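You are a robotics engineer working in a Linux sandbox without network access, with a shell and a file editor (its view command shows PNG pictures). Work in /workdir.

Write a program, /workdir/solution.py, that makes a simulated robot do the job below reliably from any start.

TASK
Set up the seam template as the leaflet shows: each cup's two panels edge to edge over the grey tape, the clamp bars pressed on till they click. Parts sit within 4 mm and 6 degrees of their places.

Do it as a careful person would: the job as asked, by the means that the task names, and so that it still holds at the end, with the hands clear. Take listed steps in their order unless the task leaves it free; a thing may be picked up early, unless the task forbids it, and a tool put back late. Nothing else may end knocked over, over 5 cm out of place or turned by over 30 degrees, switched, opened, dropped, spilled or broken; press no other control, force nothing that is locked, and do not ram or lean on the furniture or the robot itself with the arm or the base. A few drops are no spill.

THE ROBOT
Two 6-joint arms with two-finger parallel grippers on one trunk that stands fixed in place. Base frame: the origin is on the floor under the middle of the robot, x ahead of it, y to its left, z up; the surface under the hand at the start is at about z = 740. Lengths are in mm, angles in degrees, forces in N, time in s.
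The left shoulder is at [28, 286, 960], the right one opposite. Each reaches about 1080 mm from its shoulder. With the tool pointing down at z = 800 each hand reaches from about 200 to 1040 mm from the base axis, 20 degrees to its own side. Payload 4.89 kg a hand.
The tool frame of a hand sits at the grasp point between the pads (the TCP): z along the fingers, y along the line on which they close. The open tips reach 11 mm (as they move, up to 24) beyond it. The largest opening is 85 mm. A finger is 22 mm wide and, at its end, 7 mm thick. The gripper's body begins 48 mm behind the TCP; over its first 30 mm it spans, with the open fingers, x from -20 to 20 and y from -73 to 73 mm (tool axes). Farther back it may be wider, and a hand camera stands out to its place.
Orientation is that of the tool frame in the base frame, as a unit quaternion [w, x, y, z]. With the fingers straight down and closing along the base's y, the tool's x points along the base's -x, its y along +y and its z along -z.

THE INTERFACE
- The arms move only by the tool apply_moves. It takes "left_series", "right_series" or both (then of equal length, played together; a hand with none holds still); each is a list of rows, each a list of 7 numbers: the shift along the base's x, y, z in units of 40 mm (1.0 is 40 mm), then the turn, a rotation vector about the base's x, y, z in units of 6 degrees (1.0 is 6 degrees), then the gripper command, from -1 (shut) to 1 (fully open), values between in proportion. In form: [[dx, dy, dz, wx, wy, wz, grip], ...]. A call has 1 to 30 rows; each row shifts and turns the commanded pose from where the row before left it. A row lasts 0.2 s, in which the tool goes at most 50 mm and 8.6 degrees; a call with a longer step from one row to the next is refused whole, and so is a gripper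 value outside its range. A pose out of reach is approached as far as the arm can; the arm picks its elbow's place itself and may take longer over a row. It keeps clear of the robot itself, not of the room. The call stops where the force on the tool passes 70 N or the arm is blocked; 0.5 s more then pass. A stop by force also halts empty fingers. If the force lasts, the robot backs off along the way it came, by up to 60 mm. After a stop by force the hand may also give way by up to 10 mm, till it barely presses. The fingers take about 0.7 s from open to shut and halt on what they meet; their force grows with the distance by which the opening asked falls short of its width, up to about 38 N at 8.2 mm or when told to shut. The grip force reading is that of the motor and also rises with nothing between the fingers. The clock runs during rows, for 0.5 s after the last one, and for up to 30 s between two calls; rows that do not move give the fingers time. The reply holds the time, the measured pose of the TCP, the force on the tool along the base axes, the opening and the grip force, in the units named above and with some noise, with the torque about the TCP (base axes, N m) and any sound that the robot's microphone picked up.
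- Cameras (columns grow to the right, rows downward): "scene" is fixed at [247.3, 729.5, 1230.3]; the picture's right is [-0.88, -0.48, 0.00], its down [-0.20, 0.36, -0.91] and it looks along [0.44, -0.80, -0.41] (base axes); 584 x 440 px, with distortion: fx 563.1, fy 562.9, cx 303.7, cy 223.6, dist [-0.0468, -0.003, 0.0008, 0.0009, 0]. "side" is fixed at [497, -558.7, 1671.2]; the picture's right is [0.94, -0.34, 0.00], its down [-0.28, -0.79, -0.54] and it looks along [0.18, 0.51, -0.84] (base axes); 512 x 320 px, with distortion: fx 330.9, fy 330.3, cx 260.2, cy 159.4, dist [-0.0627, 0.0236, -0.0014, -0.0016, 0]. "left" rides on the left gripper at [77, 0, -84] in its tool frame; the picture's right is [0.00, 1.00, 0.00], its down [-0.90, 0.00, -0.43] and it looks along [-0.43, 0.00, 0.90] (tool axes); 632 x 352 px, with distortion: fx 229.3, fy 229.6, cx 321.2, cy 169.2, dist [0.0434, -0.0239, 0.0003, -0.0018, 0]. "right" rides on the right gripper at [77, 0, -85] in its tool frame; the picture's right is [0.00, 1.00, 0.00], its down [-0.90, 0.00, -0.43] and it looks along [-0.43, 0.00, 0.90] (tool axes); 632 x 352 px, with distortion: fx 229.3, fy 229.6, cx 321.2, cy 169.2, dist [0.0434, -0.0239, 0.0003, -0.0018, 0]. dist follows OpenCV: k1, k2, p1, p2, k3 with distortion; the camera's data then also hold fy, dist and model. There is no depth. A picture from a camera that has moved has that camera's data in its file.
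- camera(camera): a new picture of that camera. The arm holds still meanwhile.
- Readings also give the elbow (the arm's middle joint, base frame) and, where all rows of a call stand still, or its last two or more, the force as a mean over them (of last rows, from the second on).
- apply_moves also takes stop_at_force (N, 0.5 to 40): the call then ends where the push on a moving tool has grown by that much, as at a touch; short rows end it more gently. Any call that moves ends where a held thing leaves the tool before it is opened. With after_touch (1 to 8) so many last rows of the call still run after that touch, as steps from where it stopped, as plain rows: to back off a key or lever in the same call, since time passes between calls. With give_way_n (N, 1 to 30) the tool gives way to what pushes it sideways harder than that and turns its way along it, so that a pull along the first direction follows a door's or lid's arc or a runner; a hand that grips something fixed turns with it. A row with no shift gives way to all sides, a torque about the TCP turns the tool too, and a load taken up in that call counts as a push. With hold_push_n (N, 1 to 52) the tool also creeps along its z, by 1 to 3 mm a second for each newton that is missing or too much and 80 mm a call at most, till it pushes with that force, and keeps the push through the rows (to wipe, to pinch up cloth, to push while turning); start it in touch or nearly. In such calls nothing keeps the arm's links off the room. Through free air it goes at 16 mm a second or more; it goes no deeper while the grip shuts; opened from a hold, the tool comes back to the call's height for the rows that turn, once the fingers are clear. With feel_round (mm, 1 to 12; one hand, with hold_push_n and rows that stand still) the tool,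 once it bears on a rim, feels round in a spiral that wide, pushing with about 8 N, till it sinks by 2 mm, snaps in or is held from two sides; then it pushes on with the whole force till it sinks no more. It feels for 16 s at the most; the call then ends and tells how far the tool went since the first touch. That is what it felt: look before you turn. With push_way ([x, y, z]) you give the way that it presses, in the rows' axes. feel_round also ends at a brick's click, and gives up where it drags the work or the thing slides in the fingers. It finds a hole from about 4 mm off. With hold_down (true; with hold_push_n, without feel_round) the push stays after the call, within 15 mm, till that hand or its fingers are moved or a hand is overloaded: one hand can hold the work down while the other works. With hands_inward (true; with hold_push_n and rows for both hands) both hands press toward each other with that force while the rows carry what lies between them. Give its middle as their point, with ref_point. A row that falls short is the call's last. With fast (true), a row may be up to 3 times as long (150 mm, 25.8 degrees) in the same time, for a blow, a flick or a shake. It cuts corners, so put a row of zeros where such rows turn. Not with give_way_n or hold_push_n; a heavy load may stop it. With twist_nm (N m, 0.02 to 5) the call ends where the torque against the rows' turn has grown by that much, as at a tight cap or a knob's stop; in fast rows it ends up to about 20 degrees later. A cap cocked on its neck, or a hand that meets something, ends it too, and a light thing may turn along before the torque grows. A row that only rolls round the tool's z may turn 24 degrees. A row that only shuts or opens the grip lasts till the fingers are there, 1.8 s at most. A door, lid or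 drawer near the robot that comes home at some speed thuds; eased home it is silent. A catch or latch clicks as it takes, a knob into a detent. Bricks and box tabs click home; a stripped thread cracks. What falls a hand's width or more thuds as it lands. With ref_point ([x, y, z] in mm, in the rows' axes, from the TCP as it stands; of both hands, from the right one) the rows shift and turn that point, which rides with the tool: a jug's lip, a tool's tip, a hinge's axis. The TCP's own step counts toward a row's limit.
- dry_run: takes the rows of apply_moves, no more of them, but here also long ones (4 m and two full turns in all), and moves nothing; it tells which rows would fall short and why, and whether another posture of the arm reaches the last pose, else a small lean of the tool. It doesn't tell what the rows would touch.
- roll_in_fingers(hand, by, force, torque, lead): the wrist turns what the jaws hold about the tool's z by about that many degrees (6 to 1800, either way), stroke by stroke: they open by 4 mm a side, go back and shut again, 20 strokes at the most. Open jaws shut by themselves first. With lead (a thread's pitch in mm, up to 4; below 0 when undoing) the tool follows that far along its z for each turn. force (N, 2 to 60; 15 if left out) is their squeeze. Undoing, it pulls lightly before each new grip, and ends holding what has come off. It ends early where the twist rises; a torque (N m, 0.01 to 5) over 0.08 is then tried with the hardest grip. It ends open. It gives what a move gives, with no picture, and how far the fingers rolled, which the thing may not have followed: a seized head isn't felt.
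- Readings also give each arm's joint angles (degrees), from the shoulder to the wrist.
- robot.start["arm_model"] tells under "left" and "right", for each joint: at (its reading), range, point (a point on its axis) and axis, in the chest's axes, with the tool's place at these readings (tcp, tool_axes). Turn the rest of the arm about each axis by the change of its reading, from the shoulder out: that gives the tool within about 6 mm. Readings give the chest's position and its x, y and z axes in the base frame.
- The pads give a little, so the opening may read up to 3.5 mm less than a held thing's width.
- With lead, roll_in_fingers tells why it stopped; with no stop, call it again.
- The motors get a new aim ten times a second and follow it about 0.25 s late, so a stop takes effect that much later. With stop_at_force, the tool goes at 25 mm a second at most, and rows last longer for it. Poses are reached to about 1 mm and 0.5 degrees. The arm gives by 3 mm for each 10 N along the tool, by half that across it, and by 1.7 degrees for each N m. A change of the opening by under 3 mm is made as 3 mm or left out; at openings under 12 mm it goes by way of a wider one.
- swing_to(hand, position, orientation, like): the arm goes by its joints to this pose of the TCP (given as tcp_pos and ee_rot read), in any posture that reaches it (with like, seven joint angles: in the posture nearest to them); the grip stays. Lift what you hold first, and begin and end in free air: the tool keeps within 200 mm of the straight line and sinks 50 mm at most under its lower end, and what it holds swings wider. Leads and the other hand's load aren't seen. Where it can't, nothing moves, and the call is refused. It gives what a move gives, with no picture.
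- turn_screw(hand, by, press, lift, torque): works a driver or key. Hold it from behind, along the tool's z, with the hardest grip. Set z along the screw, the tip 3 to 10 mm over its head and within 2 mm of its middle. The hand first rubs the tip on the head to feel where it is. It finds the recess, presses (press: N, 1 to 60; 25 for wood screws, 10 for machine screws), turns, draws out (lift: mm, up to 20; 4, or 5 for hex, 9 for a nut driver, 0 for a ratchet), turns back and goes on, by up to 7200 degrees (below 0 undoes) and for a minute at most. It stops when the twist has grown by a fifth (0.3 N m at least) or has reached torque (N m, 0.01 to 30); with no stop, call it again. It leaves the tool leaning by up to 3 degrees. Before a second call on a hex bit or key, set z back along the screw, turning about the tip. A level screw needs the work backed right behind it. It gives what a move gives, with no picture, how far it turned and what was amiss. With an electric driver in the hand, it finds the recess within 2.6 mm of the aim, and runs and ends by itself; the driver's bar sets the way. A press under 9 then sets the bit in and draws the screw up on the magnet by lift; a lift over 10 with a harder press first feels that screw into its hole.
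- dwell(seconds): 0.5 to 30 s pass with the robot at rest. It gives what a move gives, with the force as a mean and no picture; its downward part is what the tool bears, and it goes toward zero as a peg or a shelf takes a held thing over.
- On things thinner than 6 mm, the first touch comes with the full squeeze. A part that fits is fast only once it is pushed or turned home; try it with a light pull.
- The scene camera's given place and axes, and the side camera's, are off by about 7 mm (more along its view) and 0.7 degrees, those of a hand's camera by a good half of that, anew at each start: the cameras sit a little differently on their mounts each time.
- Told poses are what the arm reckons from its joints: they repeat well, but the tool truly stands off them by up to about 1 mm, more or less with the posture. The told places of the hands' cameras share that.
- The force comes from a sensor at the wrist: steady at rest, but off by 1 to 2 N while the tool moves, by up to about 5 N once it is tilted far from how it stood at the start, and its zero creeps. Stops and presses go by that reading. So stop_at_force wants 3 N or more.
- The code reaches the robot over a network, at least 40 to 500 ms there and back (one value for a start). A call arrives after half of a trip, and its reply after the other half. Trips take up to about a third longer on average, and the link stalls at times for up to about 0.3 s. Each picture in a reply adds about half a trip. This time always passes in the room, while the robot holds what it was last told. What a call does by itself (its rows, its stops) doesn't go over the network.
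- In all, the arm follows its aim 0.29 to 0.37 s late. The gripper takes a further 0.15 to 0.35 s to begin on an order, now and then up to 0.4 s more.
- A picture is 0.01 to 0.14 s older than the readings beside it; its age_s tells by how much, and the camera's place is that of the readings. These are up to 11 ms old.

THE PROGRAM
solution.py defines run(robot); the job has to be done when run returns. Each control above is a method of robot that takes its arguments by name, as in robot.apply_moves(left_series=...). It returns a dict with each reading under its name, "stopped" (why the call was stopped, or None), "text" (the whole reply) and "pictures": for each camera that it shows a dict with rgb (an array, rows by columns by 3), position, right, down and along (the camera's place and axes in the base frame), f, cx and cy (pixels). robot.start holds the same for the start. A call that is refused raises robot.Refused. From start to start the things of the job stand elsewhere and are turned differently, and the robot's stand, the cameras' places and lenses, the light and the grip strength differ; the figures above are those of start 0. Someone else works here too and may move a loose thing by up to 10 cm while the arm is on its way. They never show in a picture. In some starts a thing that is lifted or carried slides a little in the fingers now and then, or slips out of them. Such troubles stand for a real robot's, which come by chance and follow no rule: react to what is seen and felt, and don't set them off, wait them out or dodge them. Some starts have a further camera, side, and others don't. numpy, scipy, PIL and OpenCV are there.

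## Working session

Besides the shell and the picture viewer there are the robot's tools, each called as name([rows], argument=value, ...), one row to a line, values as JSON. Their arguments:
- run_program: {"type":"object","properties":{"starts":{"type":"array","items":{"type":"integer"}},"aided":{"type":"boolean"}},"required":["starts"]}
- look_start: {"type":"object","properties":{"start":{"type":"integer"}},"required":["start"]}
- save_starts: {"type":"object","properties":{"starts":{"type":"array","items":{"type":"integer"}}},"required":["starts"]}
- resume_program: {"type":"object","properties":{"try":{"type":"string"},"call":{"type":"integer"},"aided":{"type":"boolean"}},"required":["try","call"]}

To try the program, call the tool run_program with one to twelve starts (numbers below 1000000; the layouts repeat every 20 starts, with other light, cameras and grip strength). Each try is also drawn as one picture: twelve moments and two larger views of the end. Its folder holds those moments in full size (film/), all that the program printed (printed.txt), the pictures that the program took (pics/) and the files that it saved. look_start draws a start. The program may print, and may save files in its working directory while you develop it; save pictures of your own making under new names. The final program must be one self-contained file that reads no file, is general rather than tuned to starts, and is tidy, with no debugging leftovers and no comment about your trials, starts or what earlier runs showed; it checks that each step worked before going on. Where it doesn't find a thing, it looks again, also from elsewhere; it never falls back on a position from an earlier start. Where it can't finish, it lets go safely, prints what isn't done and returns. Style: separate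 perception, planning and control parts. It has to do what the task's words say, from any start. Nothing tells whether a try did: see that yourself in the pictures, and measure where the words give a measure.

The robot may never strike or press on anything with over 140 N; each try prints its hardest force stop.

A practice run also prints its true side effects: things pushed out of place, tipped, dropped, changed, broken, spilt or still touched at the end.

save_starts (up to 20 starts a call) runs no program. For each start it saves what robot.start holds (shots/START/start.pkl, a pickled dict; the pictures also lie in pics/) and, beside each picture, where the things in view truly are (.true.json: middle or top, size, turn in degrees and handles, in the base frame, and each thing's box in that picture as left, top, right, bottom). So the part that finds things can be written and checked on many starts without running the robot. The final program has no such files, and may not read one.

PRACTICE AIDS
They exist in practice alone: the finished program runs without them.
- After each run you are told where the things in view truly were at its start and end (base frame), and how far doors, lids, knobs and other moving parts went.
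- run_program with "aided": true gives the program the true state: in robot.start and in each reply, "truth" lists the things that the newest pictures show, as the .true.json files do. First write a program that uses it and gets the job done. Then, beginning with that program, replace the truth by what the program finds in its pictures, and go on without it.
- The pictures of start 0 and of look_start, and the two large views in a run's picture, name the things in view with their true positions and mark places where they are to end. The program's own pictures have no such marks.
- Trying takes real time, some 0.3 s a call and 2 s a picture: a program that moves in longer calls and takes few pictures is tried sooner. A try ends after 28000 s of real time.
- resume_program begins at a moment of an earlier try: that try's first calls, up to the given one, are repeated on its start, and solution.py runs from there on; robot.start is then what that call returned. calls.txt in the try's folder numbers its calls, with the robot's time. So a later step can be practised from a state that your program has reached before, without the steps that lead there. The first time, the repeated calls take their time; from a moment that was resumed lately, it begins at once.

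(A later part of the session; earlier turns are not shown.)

run_program(starts=[14,15,16,17,18,19,20,21,23,27,28,31], aided=true)

```text
start 14: the program ran to its end; ended at 2689 s after 1505 calls; force stops 0; side effects: none; picture: runs/012_start14/film.png
truly, at the start (base frame, mm): wide cup panel middle [795.0, 375.0, 758.0], turned -90.0 degrees; slim cup panel middle [795.0, -265.0, 758.0], turned -90.0 degrees; wide cup panel middle [795.0, 475.0, 758.0], turned -90.0 degrees; slim cup panel middle [640.0, -215.0, 758.0], turned -90.0 degrees; wide cup panel middle [640.0, 425.0, 758.0], turned -90.0 degrees; slim cup panel middle [795.0, -165.0, 758.0], turned -90.0 degrees; clamp bar middle [662.0, 210.0, 757.0], turned 0.0 degrees; clamp bar middle [662.0, 0.0, 757.0], turned 0.0 degrees; clamp bar middle [620.0, 210.0, 757.0], turned 0.0 degrees; clamp bar middle [620.0, 0.0, 757.0], turned 0.0 degrees; clamp bar middle [566.0, 284.0, 757.0], turned 173.0 degrees; clamp bar middle [545.0, -47.0, 754.0], turned 12.0 degrees; seam template board middle [720.0, 105.0, 748.0], turned -90.0 degrees; seam template middle [785.0, 105.0, 759.0], turned -90.0 degrees; seam template leaflet middle [1058.0, 177.0, 873.0], turned -95.0 degrees
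truly, at the end (base frame, mm): wide cup panel middle [764.0, 316.0, 756.0], turned -140.0 degrees; slim cup panel middle [796.0, -263.0, 758.0], turned -90.0 degrees; wide cup panel middle [788.0, 136.0, 758.0], turned -90.0 degrees; slim cup panel middle [786.0, 88.0, 758.0], turned -90.0 degrees; wide cup panel middle [788.0, 5.0, 758.0], turned -90.0 degrees; slim cup panel middle [787.0, -43.0, 758.0], turned -90.0 degrees; clamp bar middle [786.0, -44.0, 771.0], turned 90.0 degrees; clamp bar middle [663.0, 2.0, 757.0], turned 0.0 degrees; clamp bar middle [786.0, 86.0, 771.0], turned 90.0 degrees; clamp bar middle [621.0, 2.0, 757.0], turned 0.0 degrees; clamp bar middle [787.0, 130.0, 771.0], turned 90.0 degrees; clamp bar middle [786.0, 0.0, 771.0], turned 90.0 degrees; seam template board middle [721.0, 107.0, 748.0], turned -90.0 degrees
DROP black wide panel share 0.99 at [-34.7 197.6 58.9 | -58.1 t58.0]
Trying again: the black wide panel has left the fingers.
Trying again: the black wide panel can't be got at.
Trying again: the black wide panel can't be got at.
Trying again: the black wide panel can't be got at.
Trying again: the black wide panel can't be got at.
Trying again: the black wide panel can't be got at.
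Trying again: the black wide panel can't be got at.
Trying again: the black wide panel can't be got at.
Trying again: the black wide panel can't be got at.
Trying again: the black wide panel can't be got at.
Trying again: the black wide panel can't be got at.
Trying again: the black wide panel can't be got at.
Trying again: the black wide panel can't be got at.
Trying again: the black wide panel can't be got at.
Trying again: the black wide panel can't be got at.
Trying again: the black wide panel can't be got at.
Trying again: the black wide panel can't be got at.
Trying again: the black wide panel can't be got at.
Trying again: the black wide panel can't be got at.
Trying again: the black wide panel can't be got at.
Trying again: stopped in row 17 (right hand): the arm was blocked (forearm on something outside); the commanded pose is now the measured one.
Not done: laying the black panels, a bar on the black cup, a bar on the black cup.
FINAL [('black', [inf, inf, inf], [9.1, -482.9, 0.1]), ('beige', [1.4, 0.2, 0.5], [-0.6, 1.2, 0.5]), ('pink', [1.0, -0.4, 0.1], [0.4, 0.8, 0.4])]
calls 1505 pictures 286 robot s 2689.0 real s 3636 cpu 141

start 15: the program ran to its end; ended at 7023 s after 3075 calls; force stops 0; side effects: none; picture: runs/012_start15/film.png
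truly, at the start (base frame, mm): wide cup panel middle [795.0, 275.0, 758.0], turned -90.0 degrees; slim cup panel middle [795.0, -365.0, 758.0], turned -90.0 degrees; wide cup panel middle [795.0, 375.0, 758.0], turned -90.0 degrees; slim cup panel middle [640.0, -315.0, 758.0], turned -90.0 degrees; wide cup panel middle [640.0, 325.0, 758.0], turned -90.0 degrees; slim cup panel middle [795.0, -265.0, 758.0], turned -90.0 degrees; clamp bar middle [662.0, 110.0, 757.0], turned 0.0 degrees; clamp bar middle [662.0, -100.0, 757.0], turned 0.0 degrees; clamp bar middle [620.0, 110.0, 757.0], turned 0.0 degrees; clamp bar middle [620.0, -100.0, 757.0], turned 0.0 degrees; clamp bar middle [578.0, 110.0, 757.0], turned 0.0 degrees; clamp bar middle [578.0, -100.0, 757.0], turned 0.0 degrees; seam template board middle [720.0, 5.0, 748.0], turned -90.0 degrees; seam template middle [785.0, 5.0, 759.0], turned -90.0 degrees
truly, at the end (base frame, mm): wide cup panel middle [784.0, 161.0, 758.0], turned -90.0 degrees; slim cup panel middle [785.0, 114.0, 758.0], turned -90.0 degrees; wide cup panel middle [786.0, 32.0, 758.0], turned -89.0 degrees; slim cup panel middle [785.0, -16.0, 758.0], turned -89.0 degrees; wide cup panel middle [785.0, -96.0, 758.0], turned -90.0 degrees; slim cup panel middle [786.0, -144.0, 758.0], turned -90.0 degrees; clamp bar middle [785.0, -103.0, 771.0], turned -90.0 degrees; clamp bar middle [785.0, -17.0, 771.0], turned -90.0 degrees; clamp bar middle [785.0, 113.0, 771.0], turned 90.0 degrees; clamp bar middle [645.0, 4.0, 759.0], turned -69.0 degrees; clamp bar middle [785.0, 157.0, 771.0], turned 90.0 degrees; clamp bar middle [785.0, 27.0, 771.0], turned 90.0 degrees
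Trying again: stopped in row 23 (left hand): the arm was blocked (hand on something outside); the commanded pose is now the measured one.
DROP clamp bar share 0.84 at [-112.6 -40.6 70.2 | -137.7 t91.2]
Trying again: the clamp bar has left the fingers.
Trying again: the clamp bar can't be got at.
Trying again: the clamp bar can't be got at.
Trying again: the clamp bar can't be got at.
Trying again: the clamp bar can't be got at.
Trying again: the clamp bar can't be got at.
Trying again: the clamp bar can't be got at.
Trying again: the clamp bar can't be got at.
Trying again: the clamp bar can't be got at.
Trying again: the clamp bar can't be got at.
Trying again: the clamp bar can't be got at.
Trying again: the clamp bar can't be got at.
Trying again: the clamp bar can't be got at.
Trying again: the clamp bar can't be got at.
Trying again: the clamp bar can't be got at.
Trying again: the clamp bar can't be got at.
Trying again: the clamp bar can't be got at.
Trying again: the clamp bar can't be got at.
Trying again: the clamp bar can't be got at.
Trying again: the clamp bar can't be got at.
Trying again: the clamp bar can't be got at.
Trying again: the clamp bar can't be got at.
Not done: a bar on the pink cup.
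FINAL [('black', [-0.8, -1.0, 0.6], [-0.1, -0.3, -0.4]), ('beige', [0.2, -0.9, 0.5], [-0.2, 0.4, 0.3]), ('pink', [0.4, 1.3, 0.3], [0.5, 2.3, 0.7])]
calls 3075 pictures 1289 robot s 7022.4 real s 7663 cpu 1088

start 16: the program ran to its end; ended at 890 s after 397 calls; force stops 0; side effects: none; picture: runs/012_start16/film.png
truly, at the start (base frame, mm): wide cup panel middle [795.0, 275.0, 758.0], turned -90.0 degrees; slim cup panel middle [795.0, -365.0, 758.0], turned -90.0 degrees; wide cup panel middle [795.0, 375.0, 758.0], turned -90.0 degrees; slim cup panel middle [640.0, -315.0, 758.0], turned -90.0 degrees; wide cup panel middle [640.0, 325.0, 758.0], turned -90.0 degrees; slim cup panel middle [795.0, -265.0, 758.0], turned -90.0 degrees; clamp bar middle [662.0, 110.0, 757.0], turned 0.0 degrees; clamp bar middle [662.0, -100.0, 757.0], turned 0.0 degrees; clamp bar middle [623.0, 133.0, 757.0], turned -179.0 degrees; clamp bar middle [620.0, -100.0, 757.0], turned 0.0 degrees; clamp bar middle [578.0, 110.0, 757.0], turned 0.0 degrees; clamp bar middle [578.0, -100.0, 757.0], turned 0.0 degrees; seam template board middle [720.0, 5.0, 748.0], turned -90.0 degrees; seam template middle [785.0, 5.0, 759.0], turned -90.0 degrees; seam template leaflet middle [1002.0, 98.0, 873.0], turned -91.0 degrees
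truly, at the end (base frame, mm): wide cup panel middle [784.0, 162.0, 758.0], turned -90.0 degrees; slim cup panel middle [785.0, 114.0, 758.0], turned -90.0 degrees; wide cup panel middle [787.0, 33.0, 758.0], turned -90.0 degrees; slim cup panel middle [786.0, -15.0, 758.0], turned -90.0 degrees; wide cup panel middle [786.0, -97.0, 758.0], turned -90.0 degrees; slim cup panel middle [786.0, -145.0, 758.0], turned -90.0 degrees; clamp bar middle [785.0, -147.0, 771.0], turned 90.0 degrees; clamp bar middle [785.0, -103.0, 771.0], turned 90.0 degrees; clamp bar middle [785.0, 113.0, 771.0], turned -90.0 degrees; clamp bar middle [785.0, -17.0, 771.0], turned 90.0 degrees; clamp bar middle [785.0, 157.0, 771.0], turned 90.0 degrees; clamp bar middle [785.0, 27.0, 771.0], turned 90.0 degrees
Trying again: stopped in row 17 (left hand): the arm was blocked (forearm on something outside); the commanded pose is now the measured one.
Trying again: stopped in row 17 (right hand): the arm was blocked (forearm on something outside); the commanded pose is now the measured one.
Trying again: stopped in row 17 (right hand): the arm was blocked (forearm on something outside); the commanded pose is now the measured one.
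DROP beige slim panel share 0.20 at [-143.8 -288.4 24.0 | -78.3 t77.1]
Trying again: the beige slim panel has left the fingers.
Trying again: the fingers met something on the way to the beige slim panel.
The template is set up.
FINAL [('black', [-1.1, -0.9, 0.6], [-0.6, -0.1, -0.2]), ('beige', [0.9, 0.0, 0.2], [-0.2, 1.4, 0.5]), ('pink', [0.6, -0.0, -0.1], [-0.1, 1.2, 0.3])]
calls 397 pictures 68 robot s 890.0 real s 1027 cpu 43

start 17: the program ran to its end; ended at 698 s after 337 calls; force stops 0; side effects: none; picture: runs/012_start17/film.png
truly, at the start (base frame, mm): wide cup panel middle [745.0, 225.0, 758.0], turned -90.0 degrees; slim cup panel middle [745.0, -415.0, 758.0], turned -90.0 degrees; wide cup panel middle [745.0, 325.0, 758.0], turned -90.0 degrees; slim cup panel middle [590.0, -365.0, 758.0], turned -90.0 degrees; wide cup panel middle [590.0, 275.0, 758.0], turned -90.0 degrees; slim cup panel middle [745.0, -315.0, 758.0], turned -90.0 degrees; clamp bar middle [612.0, 60.0, 757.0], turned 0.0 degrees; clamp bar middle [612.0, -150.0, 757.0], turned 0.0 degrees; clamp bar middle [570.0, 60.0, 757.0], turned 0.0 degrees; clamp bar middle [570.0, -150.0, 757.0], turned 0.0 degrees; clamp bar middle [528.0, 60.0, 757.0], turned 0.0 degrees; clamp bar middle [498.0, -226.0, 755.0], turned 168.0 degrees; seam template board middle [670.0, -45.0, 748.0], turned -90.0 degrees; seam template middle [735.0, -45.0, 759.0], turned -90.0 degrees; seam template leaflet middle [992.0, 71.0, 873.0], turned -79.0 degrees
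truly, at the end (base frame, mm): wide cup panel middle [734.0, 113.0, 758.0], turned -90.0 degrees; slim cup panel middle [735.0, 65.0, 758.0], turned -90.0 degrees; wide cup panel middle [736.0, -17.0, 758.0], turned -90.0 degrees; slim cup panel middle [736.0, -65.0, 758.0], turned -90.0 degrees; wide cup panel middle [736.0, -147.0, 758.0], turned -90.0 degrees; slim cup panel middle [735.0, -195.0, 758.0], turned -90.0 degrees; clamp bar middle [735.0, -197.0, 771.0], turned 90.0 degrees; clamp bar middle [735.0, -67.0, 771.0], turned 90.0 degrees; clamp bar middle [735.0, -153.0, 771.0], turned 90.0 degrees; clamp bar middle [735.0, -23.0, 771.0], turned 90.0 degrees; clamp bar middle [735.0, 107.0, 771.0], turned 90.0 degrees; clamp bar middle [735.0, 63.0, 771.0], turned 90.0 degrees
Trying again: stopped in row 17 (left hand): the arm was blocked (forearm on something outside); the commanded pose is now the measured one.
Trying again: stopped in row 17 (right hand): the arm was blocked (forearm on something outside); the commanded pose is now the measured one.
DROP pink slim panel share 0.16 at [8.3 -259.9 19.4 | -55.3 t54.8]
Trying again: the pink slim panel has left the fingers.
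Trying again: stopped in row 22 (left hand): the arm was blocked (forearm on something outside); the commanded pose is now the measured one.
The template is set up.
FINAL [('black', [-1.7, -0.6, -0.4], [-0.1, 0.4, 0.1]), ('beige', [0.8, -0.1, 0.1], [-0.2, 0.9, -0.1]), ('pink', [0.6, -0.9, -0.1], [-0.0, 0.6, -0.1])]
calls 337 pictures 56 robot s 698.2 real s 784 cpu 33

start 18: the program ran to its end; ended at 2730 s after 1552 calls; force stops 0; side effects: none; picture: runs/012_start18/film.png
truly, at the start (base frame, mm): wide cup panel middle [795.0, 275.0, 758.0], turned -90.0 degrees; slim cup panel middle [795.0, -365.0, 758.0], turned -90.0 degrees; wide cup panel middle [795.0, 375.0, 758.0], turned -90.0 degrees; slim cup panel middle [640.0, -315.0, 758.0], turned -90.0 degrees; wide cup panel middle [640.0, 325.0, 758.0], turned -90.0 degrees; slim cup panel middle [795.0, -265.0, 758.0], turned -90.0 degrees; clamp bar middle [662.0, 110.0, 757.0], turned 0.0 degrees; clamp bar middle [656.0, -125.0, 757.0], turned -177.0 degrees; clamp bar middle [620.0, 110.0, 757.0], turned 0.0 degrees; clamp bar middle [620.0, -100.0, 757.0], turned 0.0 degrees; clamp bar middle [578.0, 110.0, 757.0], turned 0.0 degrees; clamp bar middle [569.0, -125.0, 757.0], turned -177.0 degrees; seam template board middle [720.0, 5.0, 748.0], turned -90.0 degrees; seam template middle [785.0, 5.0, 759.0], turned -90.0 degrees
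truly, at the end (base frame, mm): wide cup panel middle [763.0, 218.0, 756.0], turned -137.0 degrees; slim cup panel middle [796.0, -363.0, 758.0], turned -90.0 degrees; wide cup panel middle [788.0, 35.0, 758.0], turned -90.0 degrees; slim cup panel middle [787.0, -13.0, 758.0], turned -90.0 degrees; wide cup panel middle [787.0, -94.0, 758.0], turned -90.0 degrees; slim cup panel middle [786.0, -142.0, 758.0], turned -90.0 degrees; clamp bar middle [663.0, 112.0, 757.0], turned 0.0 degrees; clamp bar middle [786.0, -100.0, 771.0], turned -90.0 degrees; clamp bar middle [786.0, -144.0, 771.0], turned 90.0 degrees; clamp bar middle [608.0, -201.0, 755.0], turned -137.0 degrees; clamp bar middle [787.0, 30.0, 771.0], turned 90.0 degrees; clamp bar middle [786.0, -14.0, 771.0], turned -90.0 degrees
DROP black wide panel share 0.75 at [-31.8 206.5 59.5 | -57.7 t57.7]
Trying again: the black wide panel has left the fingers.
Trying again: the black wide panel can't be got at.
Trying again: the black wide panel can't be got at.
Trying again: the black wide panel can't be got at.
Trying again: the black wide panel can't be got at.
Trying again: the black wide panel can't be got at.
Trying again: the black wide panel can't be got at.
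Trying again: the black wide panel can't be got at.
Trying again: the black wide panel can't be got at.
Trying again: the black wide panel can't be got at.
Trying again: the black wide panel can't be got at.
Trying again: the black wide panel can't be got at.
Trying again: the black wide panel can't be got at.
Trying again: the black wide panel can't be got at.
Trying again: the black wide panel can't be got at.
Trying again: the black wide panel can't be got at.
Trying again: the black wide panel can't be got at.
Trying again: the black wide panel can't be got at.
Trying again: the black wide panel can't be got at.
Trying again: the black wide panel can't be got at.
Trying again: stopped in row 17 (left hand): the arm was blocked (forearm on something outside); the commanded pose is now the measured one.
Trying again: the pink wide panel has left the fingers.
DROP clamp bar share 0.05 at [-159.4 -139.9 65.4 | -175.8 t91.9]
Trying again: the clamp bar has left the fingers.
Not done: laying the black panels, a bar on the black cup, a bar on the black cup.
FINAL [('black', [inf, inf, inf], [9.1, -481.3, 0.2]), ('beige', [1.3, -0.1, -0.2], [0.3, 1.0, 0.1]), ('pink', [1.2, 0.7, -0.2], [0.1, 1.9, 0.4])]
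calls 1552 pictures 290 robot s 2729.7 real s 3627 cpu 126

start 19: the program ran to its end; ended at 853 s after 385 calls; force stops 2, the hardest at 83 N; side effects: none; picture: runs/012_start19/film.png
truly, at the start (base frame, mm): wide cup panel middle [795.0, 275.0, 758.0], turned -90.0 degrees; slim cup panel middle [795.0, -365.0, 758.0], turned -90.0 degrees; wide cup panel middle [795.0, 375.0, 758.0], turned -90.0 degrees; slim cup panel middle [640.0, -315.0, 758.0], turned -90.0 degrees; wide cup panel middle [640.0, 325.0, 758.0], turned -90.0 degrees; slim cup panel middle [795.0, -265.0, 758.0], turned -90.0 degrees; clamp bar middle [662.0, 110.0, 757.0], turned 0.0 degrees; clamp bar middle [662.0, -100.0, 757.0], turned 0.0 degrees; clamp bar middle [620.0, 110.0, 757.0], turned 0.0 degrees; clamp bar middle [620.0, -100.0, 757.0], turned 0.0 degrees; clamp bar middle [580.0, 129.0, 757.0], turned -3.0 degrees; clamp bar middle [578.0, -100.0, 757.0], turned 0.0 degrees; seam template board middle [720.0, 5.0, 748.0], turned -90.0 degrees; seam template middle [785.0, 5.0, 759.0], turned -90.0 degrees
truly, at the end (base frame, mm): wide cup panel middle [785.0, 162.0, 758.0], turned -90.0 degrees; slim cup panel middle [786.0, 115.0, 758.0], turned -90.0 degrees; wide cup panel middle [785.0, 34.0, 758.0], turned -90.0 degrees; slim cup panel middle [786.0, -14.0, 758.0], turned -90.0 degrees; wide cup panel middle [786.0, -97.0, 758.0], turned -90.0 degrees; slim cup panel middle [785.0, -145.0, 758.0], turned -90.0 degrees; clamp bar middle [785.0, 27.0, 771.0], turned 90.0 degrees; clamp bar middle [785.0, -103.0, 771.0], turned 90.0 degrees; clamp bar middle [785.0, 113.0, 771.0], turned 90.0 degrees; clamp bar middle [785.0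, -17.0, 771.0], turned 90.0 degrees; clamp bar middle [785.0, 157.0, 771.0], turned -90.0 degrees; clamp bar middle [785.0, -147.0, 771.0], turned -90.0 degrees
Trying again: stopped in row 19 (left hand): the force on the tool passed its limit at 70 N (the readings are from after the stop); the commanded pose is now the measured one.
Trying again: stopped in row 25 (left hand): the force on the tool passed its limit at 83 N (the readings are from after the stop); the commanded pose is now the measured one.
DROP clamp bar share 0.96 at [-109.6 138.3 54.4 | -165.3 t73.4]
Trying again: the clamp bar has left the fingers.
DROP clamp bar share 0.88 at [-110.2 -84.7 58.8 | -154.5 t80.5]
Trying again: the clamp bar has left the fingers.
The template is set up.
FINAL [('black', [-1.0, -0.7, 0.3], [0.6, 0.2, 0.2]), ('beige', [-0.4, -0.4, 0.2], [0.3, 1.6, 0.3]), ('pink', [0.0, -1.0, 0.1], [-0.2, 1.1, 0.1])]
calls 385 pictures 70 robot s 852.5 real s 1029 cpu 52

start 20: the program ran to its end; ended at 1146 s after 565 calls; force stops 0; side effects: none; picture: runs/012_start20/film.png
truly, at the start (base frame, mm): wide cup panel middle [795.0, 225.0, 758.0], turned -90.0 degrees; slim cup panel middle [795.0, -415.0, 758.0], turned -90.0 degrees; wide cup panel middle [795.0, 325.0, 758.0], turned -90.0 degrees; slim cup panel middle [640.0, -365.0, 758.0], turned -90.0 degrees; wide cup panel middle [640.0, 275.0, 758.0], turned -90.0 degrees; slim cup panel middle [795.0, -315.0, 758.0], turned -90.0 degrees; clamp bar middle [662.0, 60.0, 757.0], turned 0.0 degrees; clamp bar middle [662.0, -150.0, 757.0], turned 0.0 degrees; clamp bar middle [620.0, 60.0, 757.0], turned 0.0 degrees; clamp bar middle [610.0, -286.0, 757.0], turned -108.0 degrees; clamp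 bar middle [541.0, 102.0, 749.0], turned 176.0 degrees; clamp bar middle [578.0, -150.0, 757.0], turned 0.0 degrees; seam template board middle [720.0, -45.0, 748.0], turned -90.0 degrees; seam template middle [785.0, -45.0, 759.0], turned -90.0 degrees; seam template leaflet middle [1021.0, -3.0, 873.0], turned -88.0 degrees
truly, at the end (base frame, mm): wide cup panel middle [784.0, 114.0, 758.0], turned -89.0 degrees; slim cup panel middle [786.0, 66.0, 758.0], turned -89.0 degrees; wide cup panel middle [787.0, -17.0, 758.0], turned -90.0 degrees; slim cup panel middle [786.0, -65.0, 758.0], turned -90.0 degrees; wide cup panel middle [786.0, -148.0, 758.0], turned -90.0 degrees; slim cup panel middle [785.0, -195.0, 758.0], turned -90.0 degrees; clamp bar middle [785.0, -197.0, 771.0], turned 90.0 degrees; clamp bar middle [785.0, -153.0, 771.0], turned 90.0 degrees; clamp bar middle [785.0, 63.0, 771.0], turned 90.0 degrees; clamp bar middle [785.0, -23.0, 771.0], turned -90.0 degrees; clamp bar middle [785.0, 107.0, 771.0], turned 90.0 degrees; clamp bar middle [785.0, -67.0, 771.0], turned 90.0 degrees
DROP black wide panel share 0.94 at [2.6 255.1 13.4 | 45.7 t44.6]
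Trying again: the black wide panel has left the fingers.
Trying again: stopped in row 19 (left hand): the arm was blocked (forearm on something outside); the commanded pose is now the measured one.
DROP black wide panel share 0.00 at [-24.0 218.0 74.9 | -39.6 t82.0]
Trying again: the black wide panel has left the fingers.
Trying again: the black wide panel can't be got at.
Trying again: the black wide panel can't be got at.
Trying again: the black wide panel can't be got at.
DROP beige slim panel share 0.96 at [-100.3 -216.9 20.2 | -64.4 t63.4]
Trying again: the beige slim panel has left the fingers.
The template is set up.
FINAL [('black', [-1.2, 1.7, 0.9], [0.4, 1.6, 1.1]), ('beige', [1.3, -0.2, -0.0], [0.3, 0.8, -0.1]), ('pink', [0.7, -1.1, 0.0], [-0.6, 0.2, -0.7])]
calls 565 pictures 99 robot s 1145.7 real s 1363 cpu 52

start 21: the program ran to its end; ended at 774 s after 357 calls; force stops 0; side effects: none; picture: runs/012_start21/film.png
truly, at the start (base frame, mm): wide cup panel middle [795.0, 275.0, 758.0], turned -90.0 degrees; slim cup panel middle [795.0, -365.0, 758.0], turned -90.0 degrees; wide cup panel middle [795.0, 375.0, 758.0], turned -90.0 degrees; slim cup panel middle [640.0, -315.0, 758.0], turned -90.0 degrees; wide cup panel middle [640.0, 325.0, 758.0], turned -90.0 degrees; slim cup panel middle [795.0, -265.0, 758.0], turned -90.0 degrees; clamp bar middle [662.0, 110.0, 757.0], turned 0.0 degrees; clamp bar middle [662.0, -100.0, 757.0], turned 0.0 degrees; clamp bar middle [620.0, 110.0, 757.0], turned 0.0 degrees; clamp bar middle [620.0, -100.0, 757.0], turned 0.0 degrees; clamp bar middle [569.0, 62.0, 757.0], turned -166.0 degrees; clamp bar middle [548.0, -127.0, 755.0], turned 171.0 degrees; seam template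 board middle [720.0, 5.0, 748.0], turned -90.0 degrees; seam template middle [785.0, 5.0, 759.0], turned -90.0 degrees
truly, at the end (base frame, mm): wide cup panel middle [790.0, 169.0, 758.0], turned -89.0 degrees; slim cup panel middle [793.0, 121.0, 758.0], turned -89.0 degrees; wide cup panel middle [793.0, 40.0, 758.0], turned -89.0 degrees; slim cup panel middle [795.0, -8.0, 758.0], turned -89.0 degrees; wide cup panel middle [796.0, -89.0, 758.0], turned -89.0 degrees; slim cup panel middle [797.0, -137.0, 758.0], turned -89.0 degrees; clamp bar middle [796.0, -96.0, 771.0], turned -89.0 degrees; clamp bar middle [797.0, -140.0, 771.0], turned -89.0 degrees; clamp bar middle [793.0, 120.0, 771.0], turned 91.0 degrees; clamp bar middle [795.0, -10.0, 771.0], turned 91.0 degrees; clamp bar middle [792.0, 164.0, 771.0], turned -89.0 degrees; clamp bar middle [794.0, 34.0, 771.0], turned 91.0 degrees
DROP beige wide panel share 0.07 at [-30.8 327.6 57.6 | -57.1 t56.5]
Trying again: the beige wide panel has left the fingers.
DROP beige wide panel share 0.45 at [-22.6 312.2 19.3 | 29.2 t73.8]
Trying again: the beige wide panel has left the fingers.
Trying again: stopped in row 21 (left hand): the arm was blocked (forearm on something outside); the commanded pose is now the measured one.
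Trying again: the fingers did not close on the clamp bar.
Trying again: stopped in row 25 (right hand): the arm was blocked (hand on something outside); the commanded pose is now the measured one.
The template is set up.
FINAL [('black', [-1.4, -0.3, -0.1], [0.3, 0.4, 0.4]), ('beige', [-0.6, 0.6, 0.3], [0.1, 1.8, 0.3]), ('pink', [-0.0, 1.0, 0.4], [-0.6, 2.2, 0.7])]
calls 357 pictures 59 robot s 774.2 real s 852 cpu 40

start 23: the program ran to its end; ended at 689 s after 314 calls; force stops 0; side effects: none; picture: runs/012_start23/film.png
truly, at the start (base frame, mm): wide cup panel middle [795.0, 275.0, 758.0], turned -90.0 degrees; slim cup panel middle [795.0, -365.0, 758.0], turned -90.0 degrees; wide cup panel middle [795.0, 375.0, 758.0], turned -90.0 degrees; slim cup panel middle [640.0, -315.0, 758.0], turned -90.0 degrees; wide cup panel middle [640.0, 325.0, 758.0], turned -90.0 degrees; slim cup panel middle [795.0, -265.0, 758.0], turned -90.0 degrees; clamp bar middle [662.0, 110.0, 757.0], turned 0.0 degrees; clamp bar middle [662.0, -100.0, 757.0], turned 0.0 degrees; clamp bar middle [620.0, 110.0, 757.0], turned 0.0 degrees; clamp bar middle [620.0, -100.0, 757.0], turned 0.0 degrees; clamp bar middle [578.0, 110.0, 757.0], turned 0.0 degrees; clamp bar middle [552.0, -114.0, 755.0], turned 9.0 degrees; seam template board middle [720.0, 5.0, 748.0], turned -90.0 degrees; seam template middle [785.0, 5.0, 759.0], turned -90.0 degrees
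truly, at the end (base frame, mm): wide cup panel middle [785.0, 163.0, 758.0], turned -90.0 degrees; slim cup panel middle [785.0, 115.0, 758.0], turned -90.0 degrees; wide cup panel middle [787.0, 32.0, 758.0], turned -90.0 degrees; slim cup panel middle [785.0, -15.0, 758.0], turned -90.0 degrees; wide cup panel middle [786.0, -97.0, 758.0], turned -90.0 degrees; slim cup panel middle [785.0, -144.0, 758.0], turned -90.0 degrees; clamp bar middle [785.0, -147.0, 771.0], turned 90.0 degrees; clamp bar middle [785.0, -103.0, 771.0], turned 90.0 degrees; clamp bar middle [785.0, 113.0, 771.0], turned 90.0 degrees; clamp bar middle [785.0, -17.0, 771.0], turned 90.0 degrees; clamp bar middle [785.0, 157.0, 771.0], turned 90.0 degrees; clamp bar middle [785.0, 27.0, 771.0], turned 90.0 degrees
DROP black slim panel share 0.10 at [-12.8 -347.5 50.6 | 51.4 t50.7]
Trying again: the black slim panel has left the fingers.
Trying again: stopped in row 20 (right hand): the arm was blocked; the commanded pose is now the measured one.
The template is set up.
FINAL [('black', [-0.9, -0.6, -0.1], [-0.2, 0.7, 0.1]), ('beige', [1.5, -0.1, -0.1], [-0.2, 0.9, -0.0]), ('pink', [1.0, 0.5, -0.2], [-0.7, 1.8, 0.1])]
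calls 314 pictures 53 robot s 688.6 real s 778 cpu 37

start 27: the program ran to its end; ended at 510 s after 242 calls; force stops 2, the hardest at 236 N; side effects: none; picture: runs/012_start27/film.png
truly, at the start (base frame, mm): wide cup panel middle [745.0, 325.0, 758.0], turned -90.0 degrees; slim cup panel middle [745.0, -315.0, 758.0], turned -90.0 degrees; wide cup panel middle [745.0, 425.0, 758.0], turned -90.0 degrees; slim cup panel middle [590.0, -265.0, 758.0], turned -90.0 degrees; wide cup panel middle [590.0, 375.0, 758.0], turned -90.0 degrees; slim cup panel middle [745.0, -215.0, 758.0], turned -90.0 degrees; clamp bar middle [613.0, -25.0, 757.0], turned 2.0 degrees; clamp bar middle [493.0, -1.0, 749.0], turned 176.0 degrees; clamp bar middle [580.0, 244.0, 757.0], turned -174.0 degrees; clamp bar middle [570.0, -50.0, 757.0], turned 0.0 degrees; clamp bar middle [521.0, 179.0, 757.0], turned 173.0 degrees; clamp bar middle [558.0, -183.0, 757.0], turned 90.0 degrees; seam template board middle [670.0, 55.0, 748.0], turned -90.0 degrees; seam template middle [735.0, 55.0, 759.0], turned -90.0 degrees; seam template leaflet middle [979.0, 93.0, 873.0], turned -92.0 degrees
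truly, at the end (base frame, mm): wide cup panel middle [735.0, 212.0, 758.0], turned -90.0 degrees; slim cup panel middle [736.0, 164.0, 758.0], turned -90.0 degrees; wide cup panel middle [735.0, 83.0, 758.0], turned -90.0 degrees; slim cup panel middle [736.0, 36.0, 758.0], turned -90.0 degrees; wide cup panel middle [736.0, -47.0, 758.0], turned -90.0 degrees; slim cup panel middle [736.0, -94.0, 758.0], turned -90.0 degrees; clamp bar middle [613.0, -25.0, 757.0], turned 2.0 degrees; clamp bar middle [576.0, 53.0, 760.0], turned -75.0 degrees; clamp bar middle [735.0, 163.0, 771.0], turned -90.0 degrees; clamp bar middle [570.0, -50.0, 757.0], turned 0.0 degrees; clamp bar middle [735.0, 207.0, 771.0], turned 90.0 degrees; clamp bar middle [558.0, -183.0, 757.0], turned 90.0 degrees; seam template board middle [670.0, 55.0, 748.0], turned -90.0 degrees; seam template middle [735.0, 55.0, 759.0], turned -90.0 degrees
Trying again: stopped in row 18 (left hand): the arm was blocked (forearm on something outside); the commanded pose is now the measured one.
DROP pink slim panel share 0.37 at [-12.5 -253.8 54.7 | 59.5 t59.4]
Trying again: the pink slim panel has left the fingers.
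DROP clamp bar share 0.45 at [-168.6 -6.7 66.2 | -27.2 t93.0]
Trying again: the clamp bar has left the fingers.
Giving up: stopped in row 5 (left hand): the force on the tool passed its limit at 236 N (the readings are from after the stop); the commanded pose is now the measured one.
Giving up: stopped in row 2 (left hand): the force on the tool passed its limit at 100 N (the readings are from after the stop); the commanded pose is now the measured one.
Not done: a bar on the beige cup, a bar on the beige cup, a bar on the pink cup, a bar on the pink cup.
FINAL [('black', [-0.3, -0.5, 0.3], [0.6, -0.3, -0.0]), ('beige', [-0.5, 0.4, 0.3], [0.2, 1.7, 0.5]), ('pink', [0.8, 0.5, 0.2], [0.8, 1.5, 0.8])]
calls 242 pictures 41 robot s 510.3 real s 571 cpu 36

start 28: the program ran to its end; ended at 207 s after 95 calls; force stops 0; side effects: none; picture: runs/012_start28/film.png
truly, at the start (base frame, mm): wide cup panel middle [795.0, 325.0, 758.0], turned -90.0 degrees; slim cup panel middle [795.0, -315.0, 758.0], turned -90.0 degrees; wide cup panel middle [795.0, 425.0, 758.0], turned -90.0 degrees; slim cup panel middle [640.0, -265.0, 758.0], turned -90.0 degrees; wide cup panel middle [640.0, 375.0, 758.0], turned -90.0 degrees; slim cup panel middle [795.0, -215.0, 758.0], turned -90.0 degrees; clamp bar middle [662.0, 160.0, 757.0], turned 0.0 degrees; clamp bar middle [662.0, -50.0, 757.0], turned 0.0 degrees; clamp bar middle [614.0, 298.0, 757.0], turned 100.0 degrees; clamp bar middle [620.0, -50.0, 757.0], turned 0.0 degrees; clamp bar middle [607.0, 157.0, 757.0], turned 9.0 degrees; clamp bar middle [578.0, -50.0, 757.0], turned 0.0 degrees; seam template board middle [720.0, 55.0, 748.0], turned -90.0 degrees; seam template middle [785.0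, 55.0, 759.0], turned -90.0 degrees
truly, at the end (base frame, mm): wide cup panel middle [785.0, 211.0, 758.0], turned -90.0 degrees; slim cup panel middle [767.0, 111.0, 758.0], turned -141.0 degrees; wide cup panel middle [795.0, 425.0, 758.0], turned -90.0 degrees; slim cup panel middle [640.0, -265.0, 758.0], turned -90.0 degrees; wide cup panel middle [640.0, 375.0, 758.0], turned -90.0 degrees; slim cup panel middle [795.0, -215.0, 758.0], turned -90.0 degrees; clamp bar middle [662.0, 160.0, 757.0], turned 0.0 degrees; clamp bar middle [662.0, -50.0, 757.0], turned 0.0 degrees; clamp bar middle [614.0, 298.0, 757.0], turned 100.0 degrees; clamp bar middle [620.0, -50.0, 757.0], turned 0.0 degrees; clamp bar middle [607.0, 157.0, 757.0], turned 8.0 degrees; clamp bar middle [578.0, -50.0, 757.0], turned 0.0 degrees; seam template middle [785.0, 55.0, 759.0], turned -90.0 degrees; seam template board middle [720.0, 55.0, 748.0], turned -90.0 degrees; seam template leaflet middle [1057.0, 125.0, 873.0], turned -92.0 degrees
DROP black slim panel share 0.30 at [-17.9 -312.7 51.1 | 53.2 t52.9]
Trying again: the black slim panel has left the fingers.
DROP black slim panel share 0.30 at [-2.9 68.2 18.7 | -50.7 t51.0]
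Trying again: the black slim panel has left the fingers.
Giving up: the black slim panel has left the fingers.
Giving up: the black slim panel has left the fingers.
Not done: laying the black panels, laying the beige panels, laying the pink panels, a bar on the black cup, a bar on the black cup, a bar on the beige cup, a bar on the beige cup, a bar on the pink cup, a bar on the pink cup.
FINAL [('black', [-0.8, -1.5, -0.3], [inf, inf, inf]), ('beige', [9.7, 341.8, -0.0], [-144.3, -298.1, -0.0]), ('pink', [-145.1, 422.0, -0.1], [9.5, -118.8, -0.1])]
calls 95 pictures 19 robot s 207.1 real s 220 cpu 25

start 31: the program ran to its end; ended at 1337 s after 746 calls; force stops 0; side effects: none; picture: runs/012_start31/film.png
truly, at the start (base frame, mm): wide cup panel middle [795.0, 375.0, 758.0], turned -90.0 degrees; slim cup panel middle [795.0, -265.0, 758.0], turned -90.0 degrees; wide cup panel middle [795.0, 475.0, 758.0], turned -90.0 degrees; slim cup panel middle [640.0, -215.0, 758.0], turned -90.0 degrees; wide cup panel middle [640.0, 425.0, 758.0], turned -90.0 degrees; slim cup panel middle [795.0, -165.0, 758.0], turned -90.0 degrees; clamp bar middle [662.0, 210.0, 757.0], turned 0.0 degrees; clamp bar middle [662.0, 0.0, 757.0], turned 0.0 degrees; clamp bar middle [630.0, 299.0, 757.0], turned -2.0 degrees; clamp bar middle [620.0, 0.0, 757.0], turned 0.0 degrees; clamp bar middle [573.0, 241.0, 757.0], turned 173.0 degrees; clamp bar middle [586.0, 0.0, 757.0], turned -4.0 degrees; seam template board middle [720.0, 105.0, 748.0], turned -90.0 degrees; seam template middle [785.0, 105.0, 759.0], turned -90.0 degrees
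truly, at the end (base frame, mm): wide cup panel middle [782.0, 262.0, 758.0], turned -89.0 degrees; slim cup panel middle [782.0, 214.0, 758.0], turned -89.0 degrees; wide cup panel middle [784.0, 131.0, 758.0], turned -89.0 degrees; slim cup panel middle [783.0, 83.0, 758.0], turned -89.0 degrees; wide cup panel middle [785.0, 2.0, 758.0], turned -89.0 degrees; slim cup panel middle [783.0, -46.0, 758.0], turned -89.0 degrees; clamp bar middle [783.0, 126.0, 771.0], turned -90.0 degrees; clamp bar middle [784.0, -48.0, 771.0], turned 90.0 degrees; clamp bar middle [782.0, 212.0, 771.0], turned -89.0 degrees; clamp bar middle [783.0, -4.0, 771.0], turned 91.0 degrees; clamp bar middle [782.0, 256.0, 771.0], turned 90.0 degrees; clamp bar middle [783.0, 82.0, 771.0], turned -90.0 degrees; seam template board middle [718.0, 104.0, 748.0], turned -90.0 degrees
Trying again: stopped in row 17 (left hand): the arm was blocked (forearm on something outside); the commanded pose is now the measured one.
DROP beige wide panel share 0.07 at [-27.7 326.3 56.7 | -54.0 t53.7]
Trying again: the beige wide panel has left the fingers.
Trying again: the beige wide panel can't be got at.
Trying again: the beige wide panel can't be got at.
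Trying again: the beige wide panel can't be got at.
Trying again: the beige wide panel can't be got at.
Trying again: the beige wide panel can't be got at.
Trying again: the beige wide panel can't be got at.
Trying again: the beige wide panel is caught.
While putting it back: the beige wide panel is caught.
The template is set up.
FINAL [('black', [-0.3, -0.1, 0.4], [-0.1, 0.5, 0.3]), ('beige', [1.0, -0.8, 0.1], [-0.1, 0.3, -0.1]), ('pink', [1.5, -0.3, 0.2], [-0.8, 1.3, -0.2])]
calls 746 pictures 135 robot s 1337.2 real s 1789 cpu 72
```

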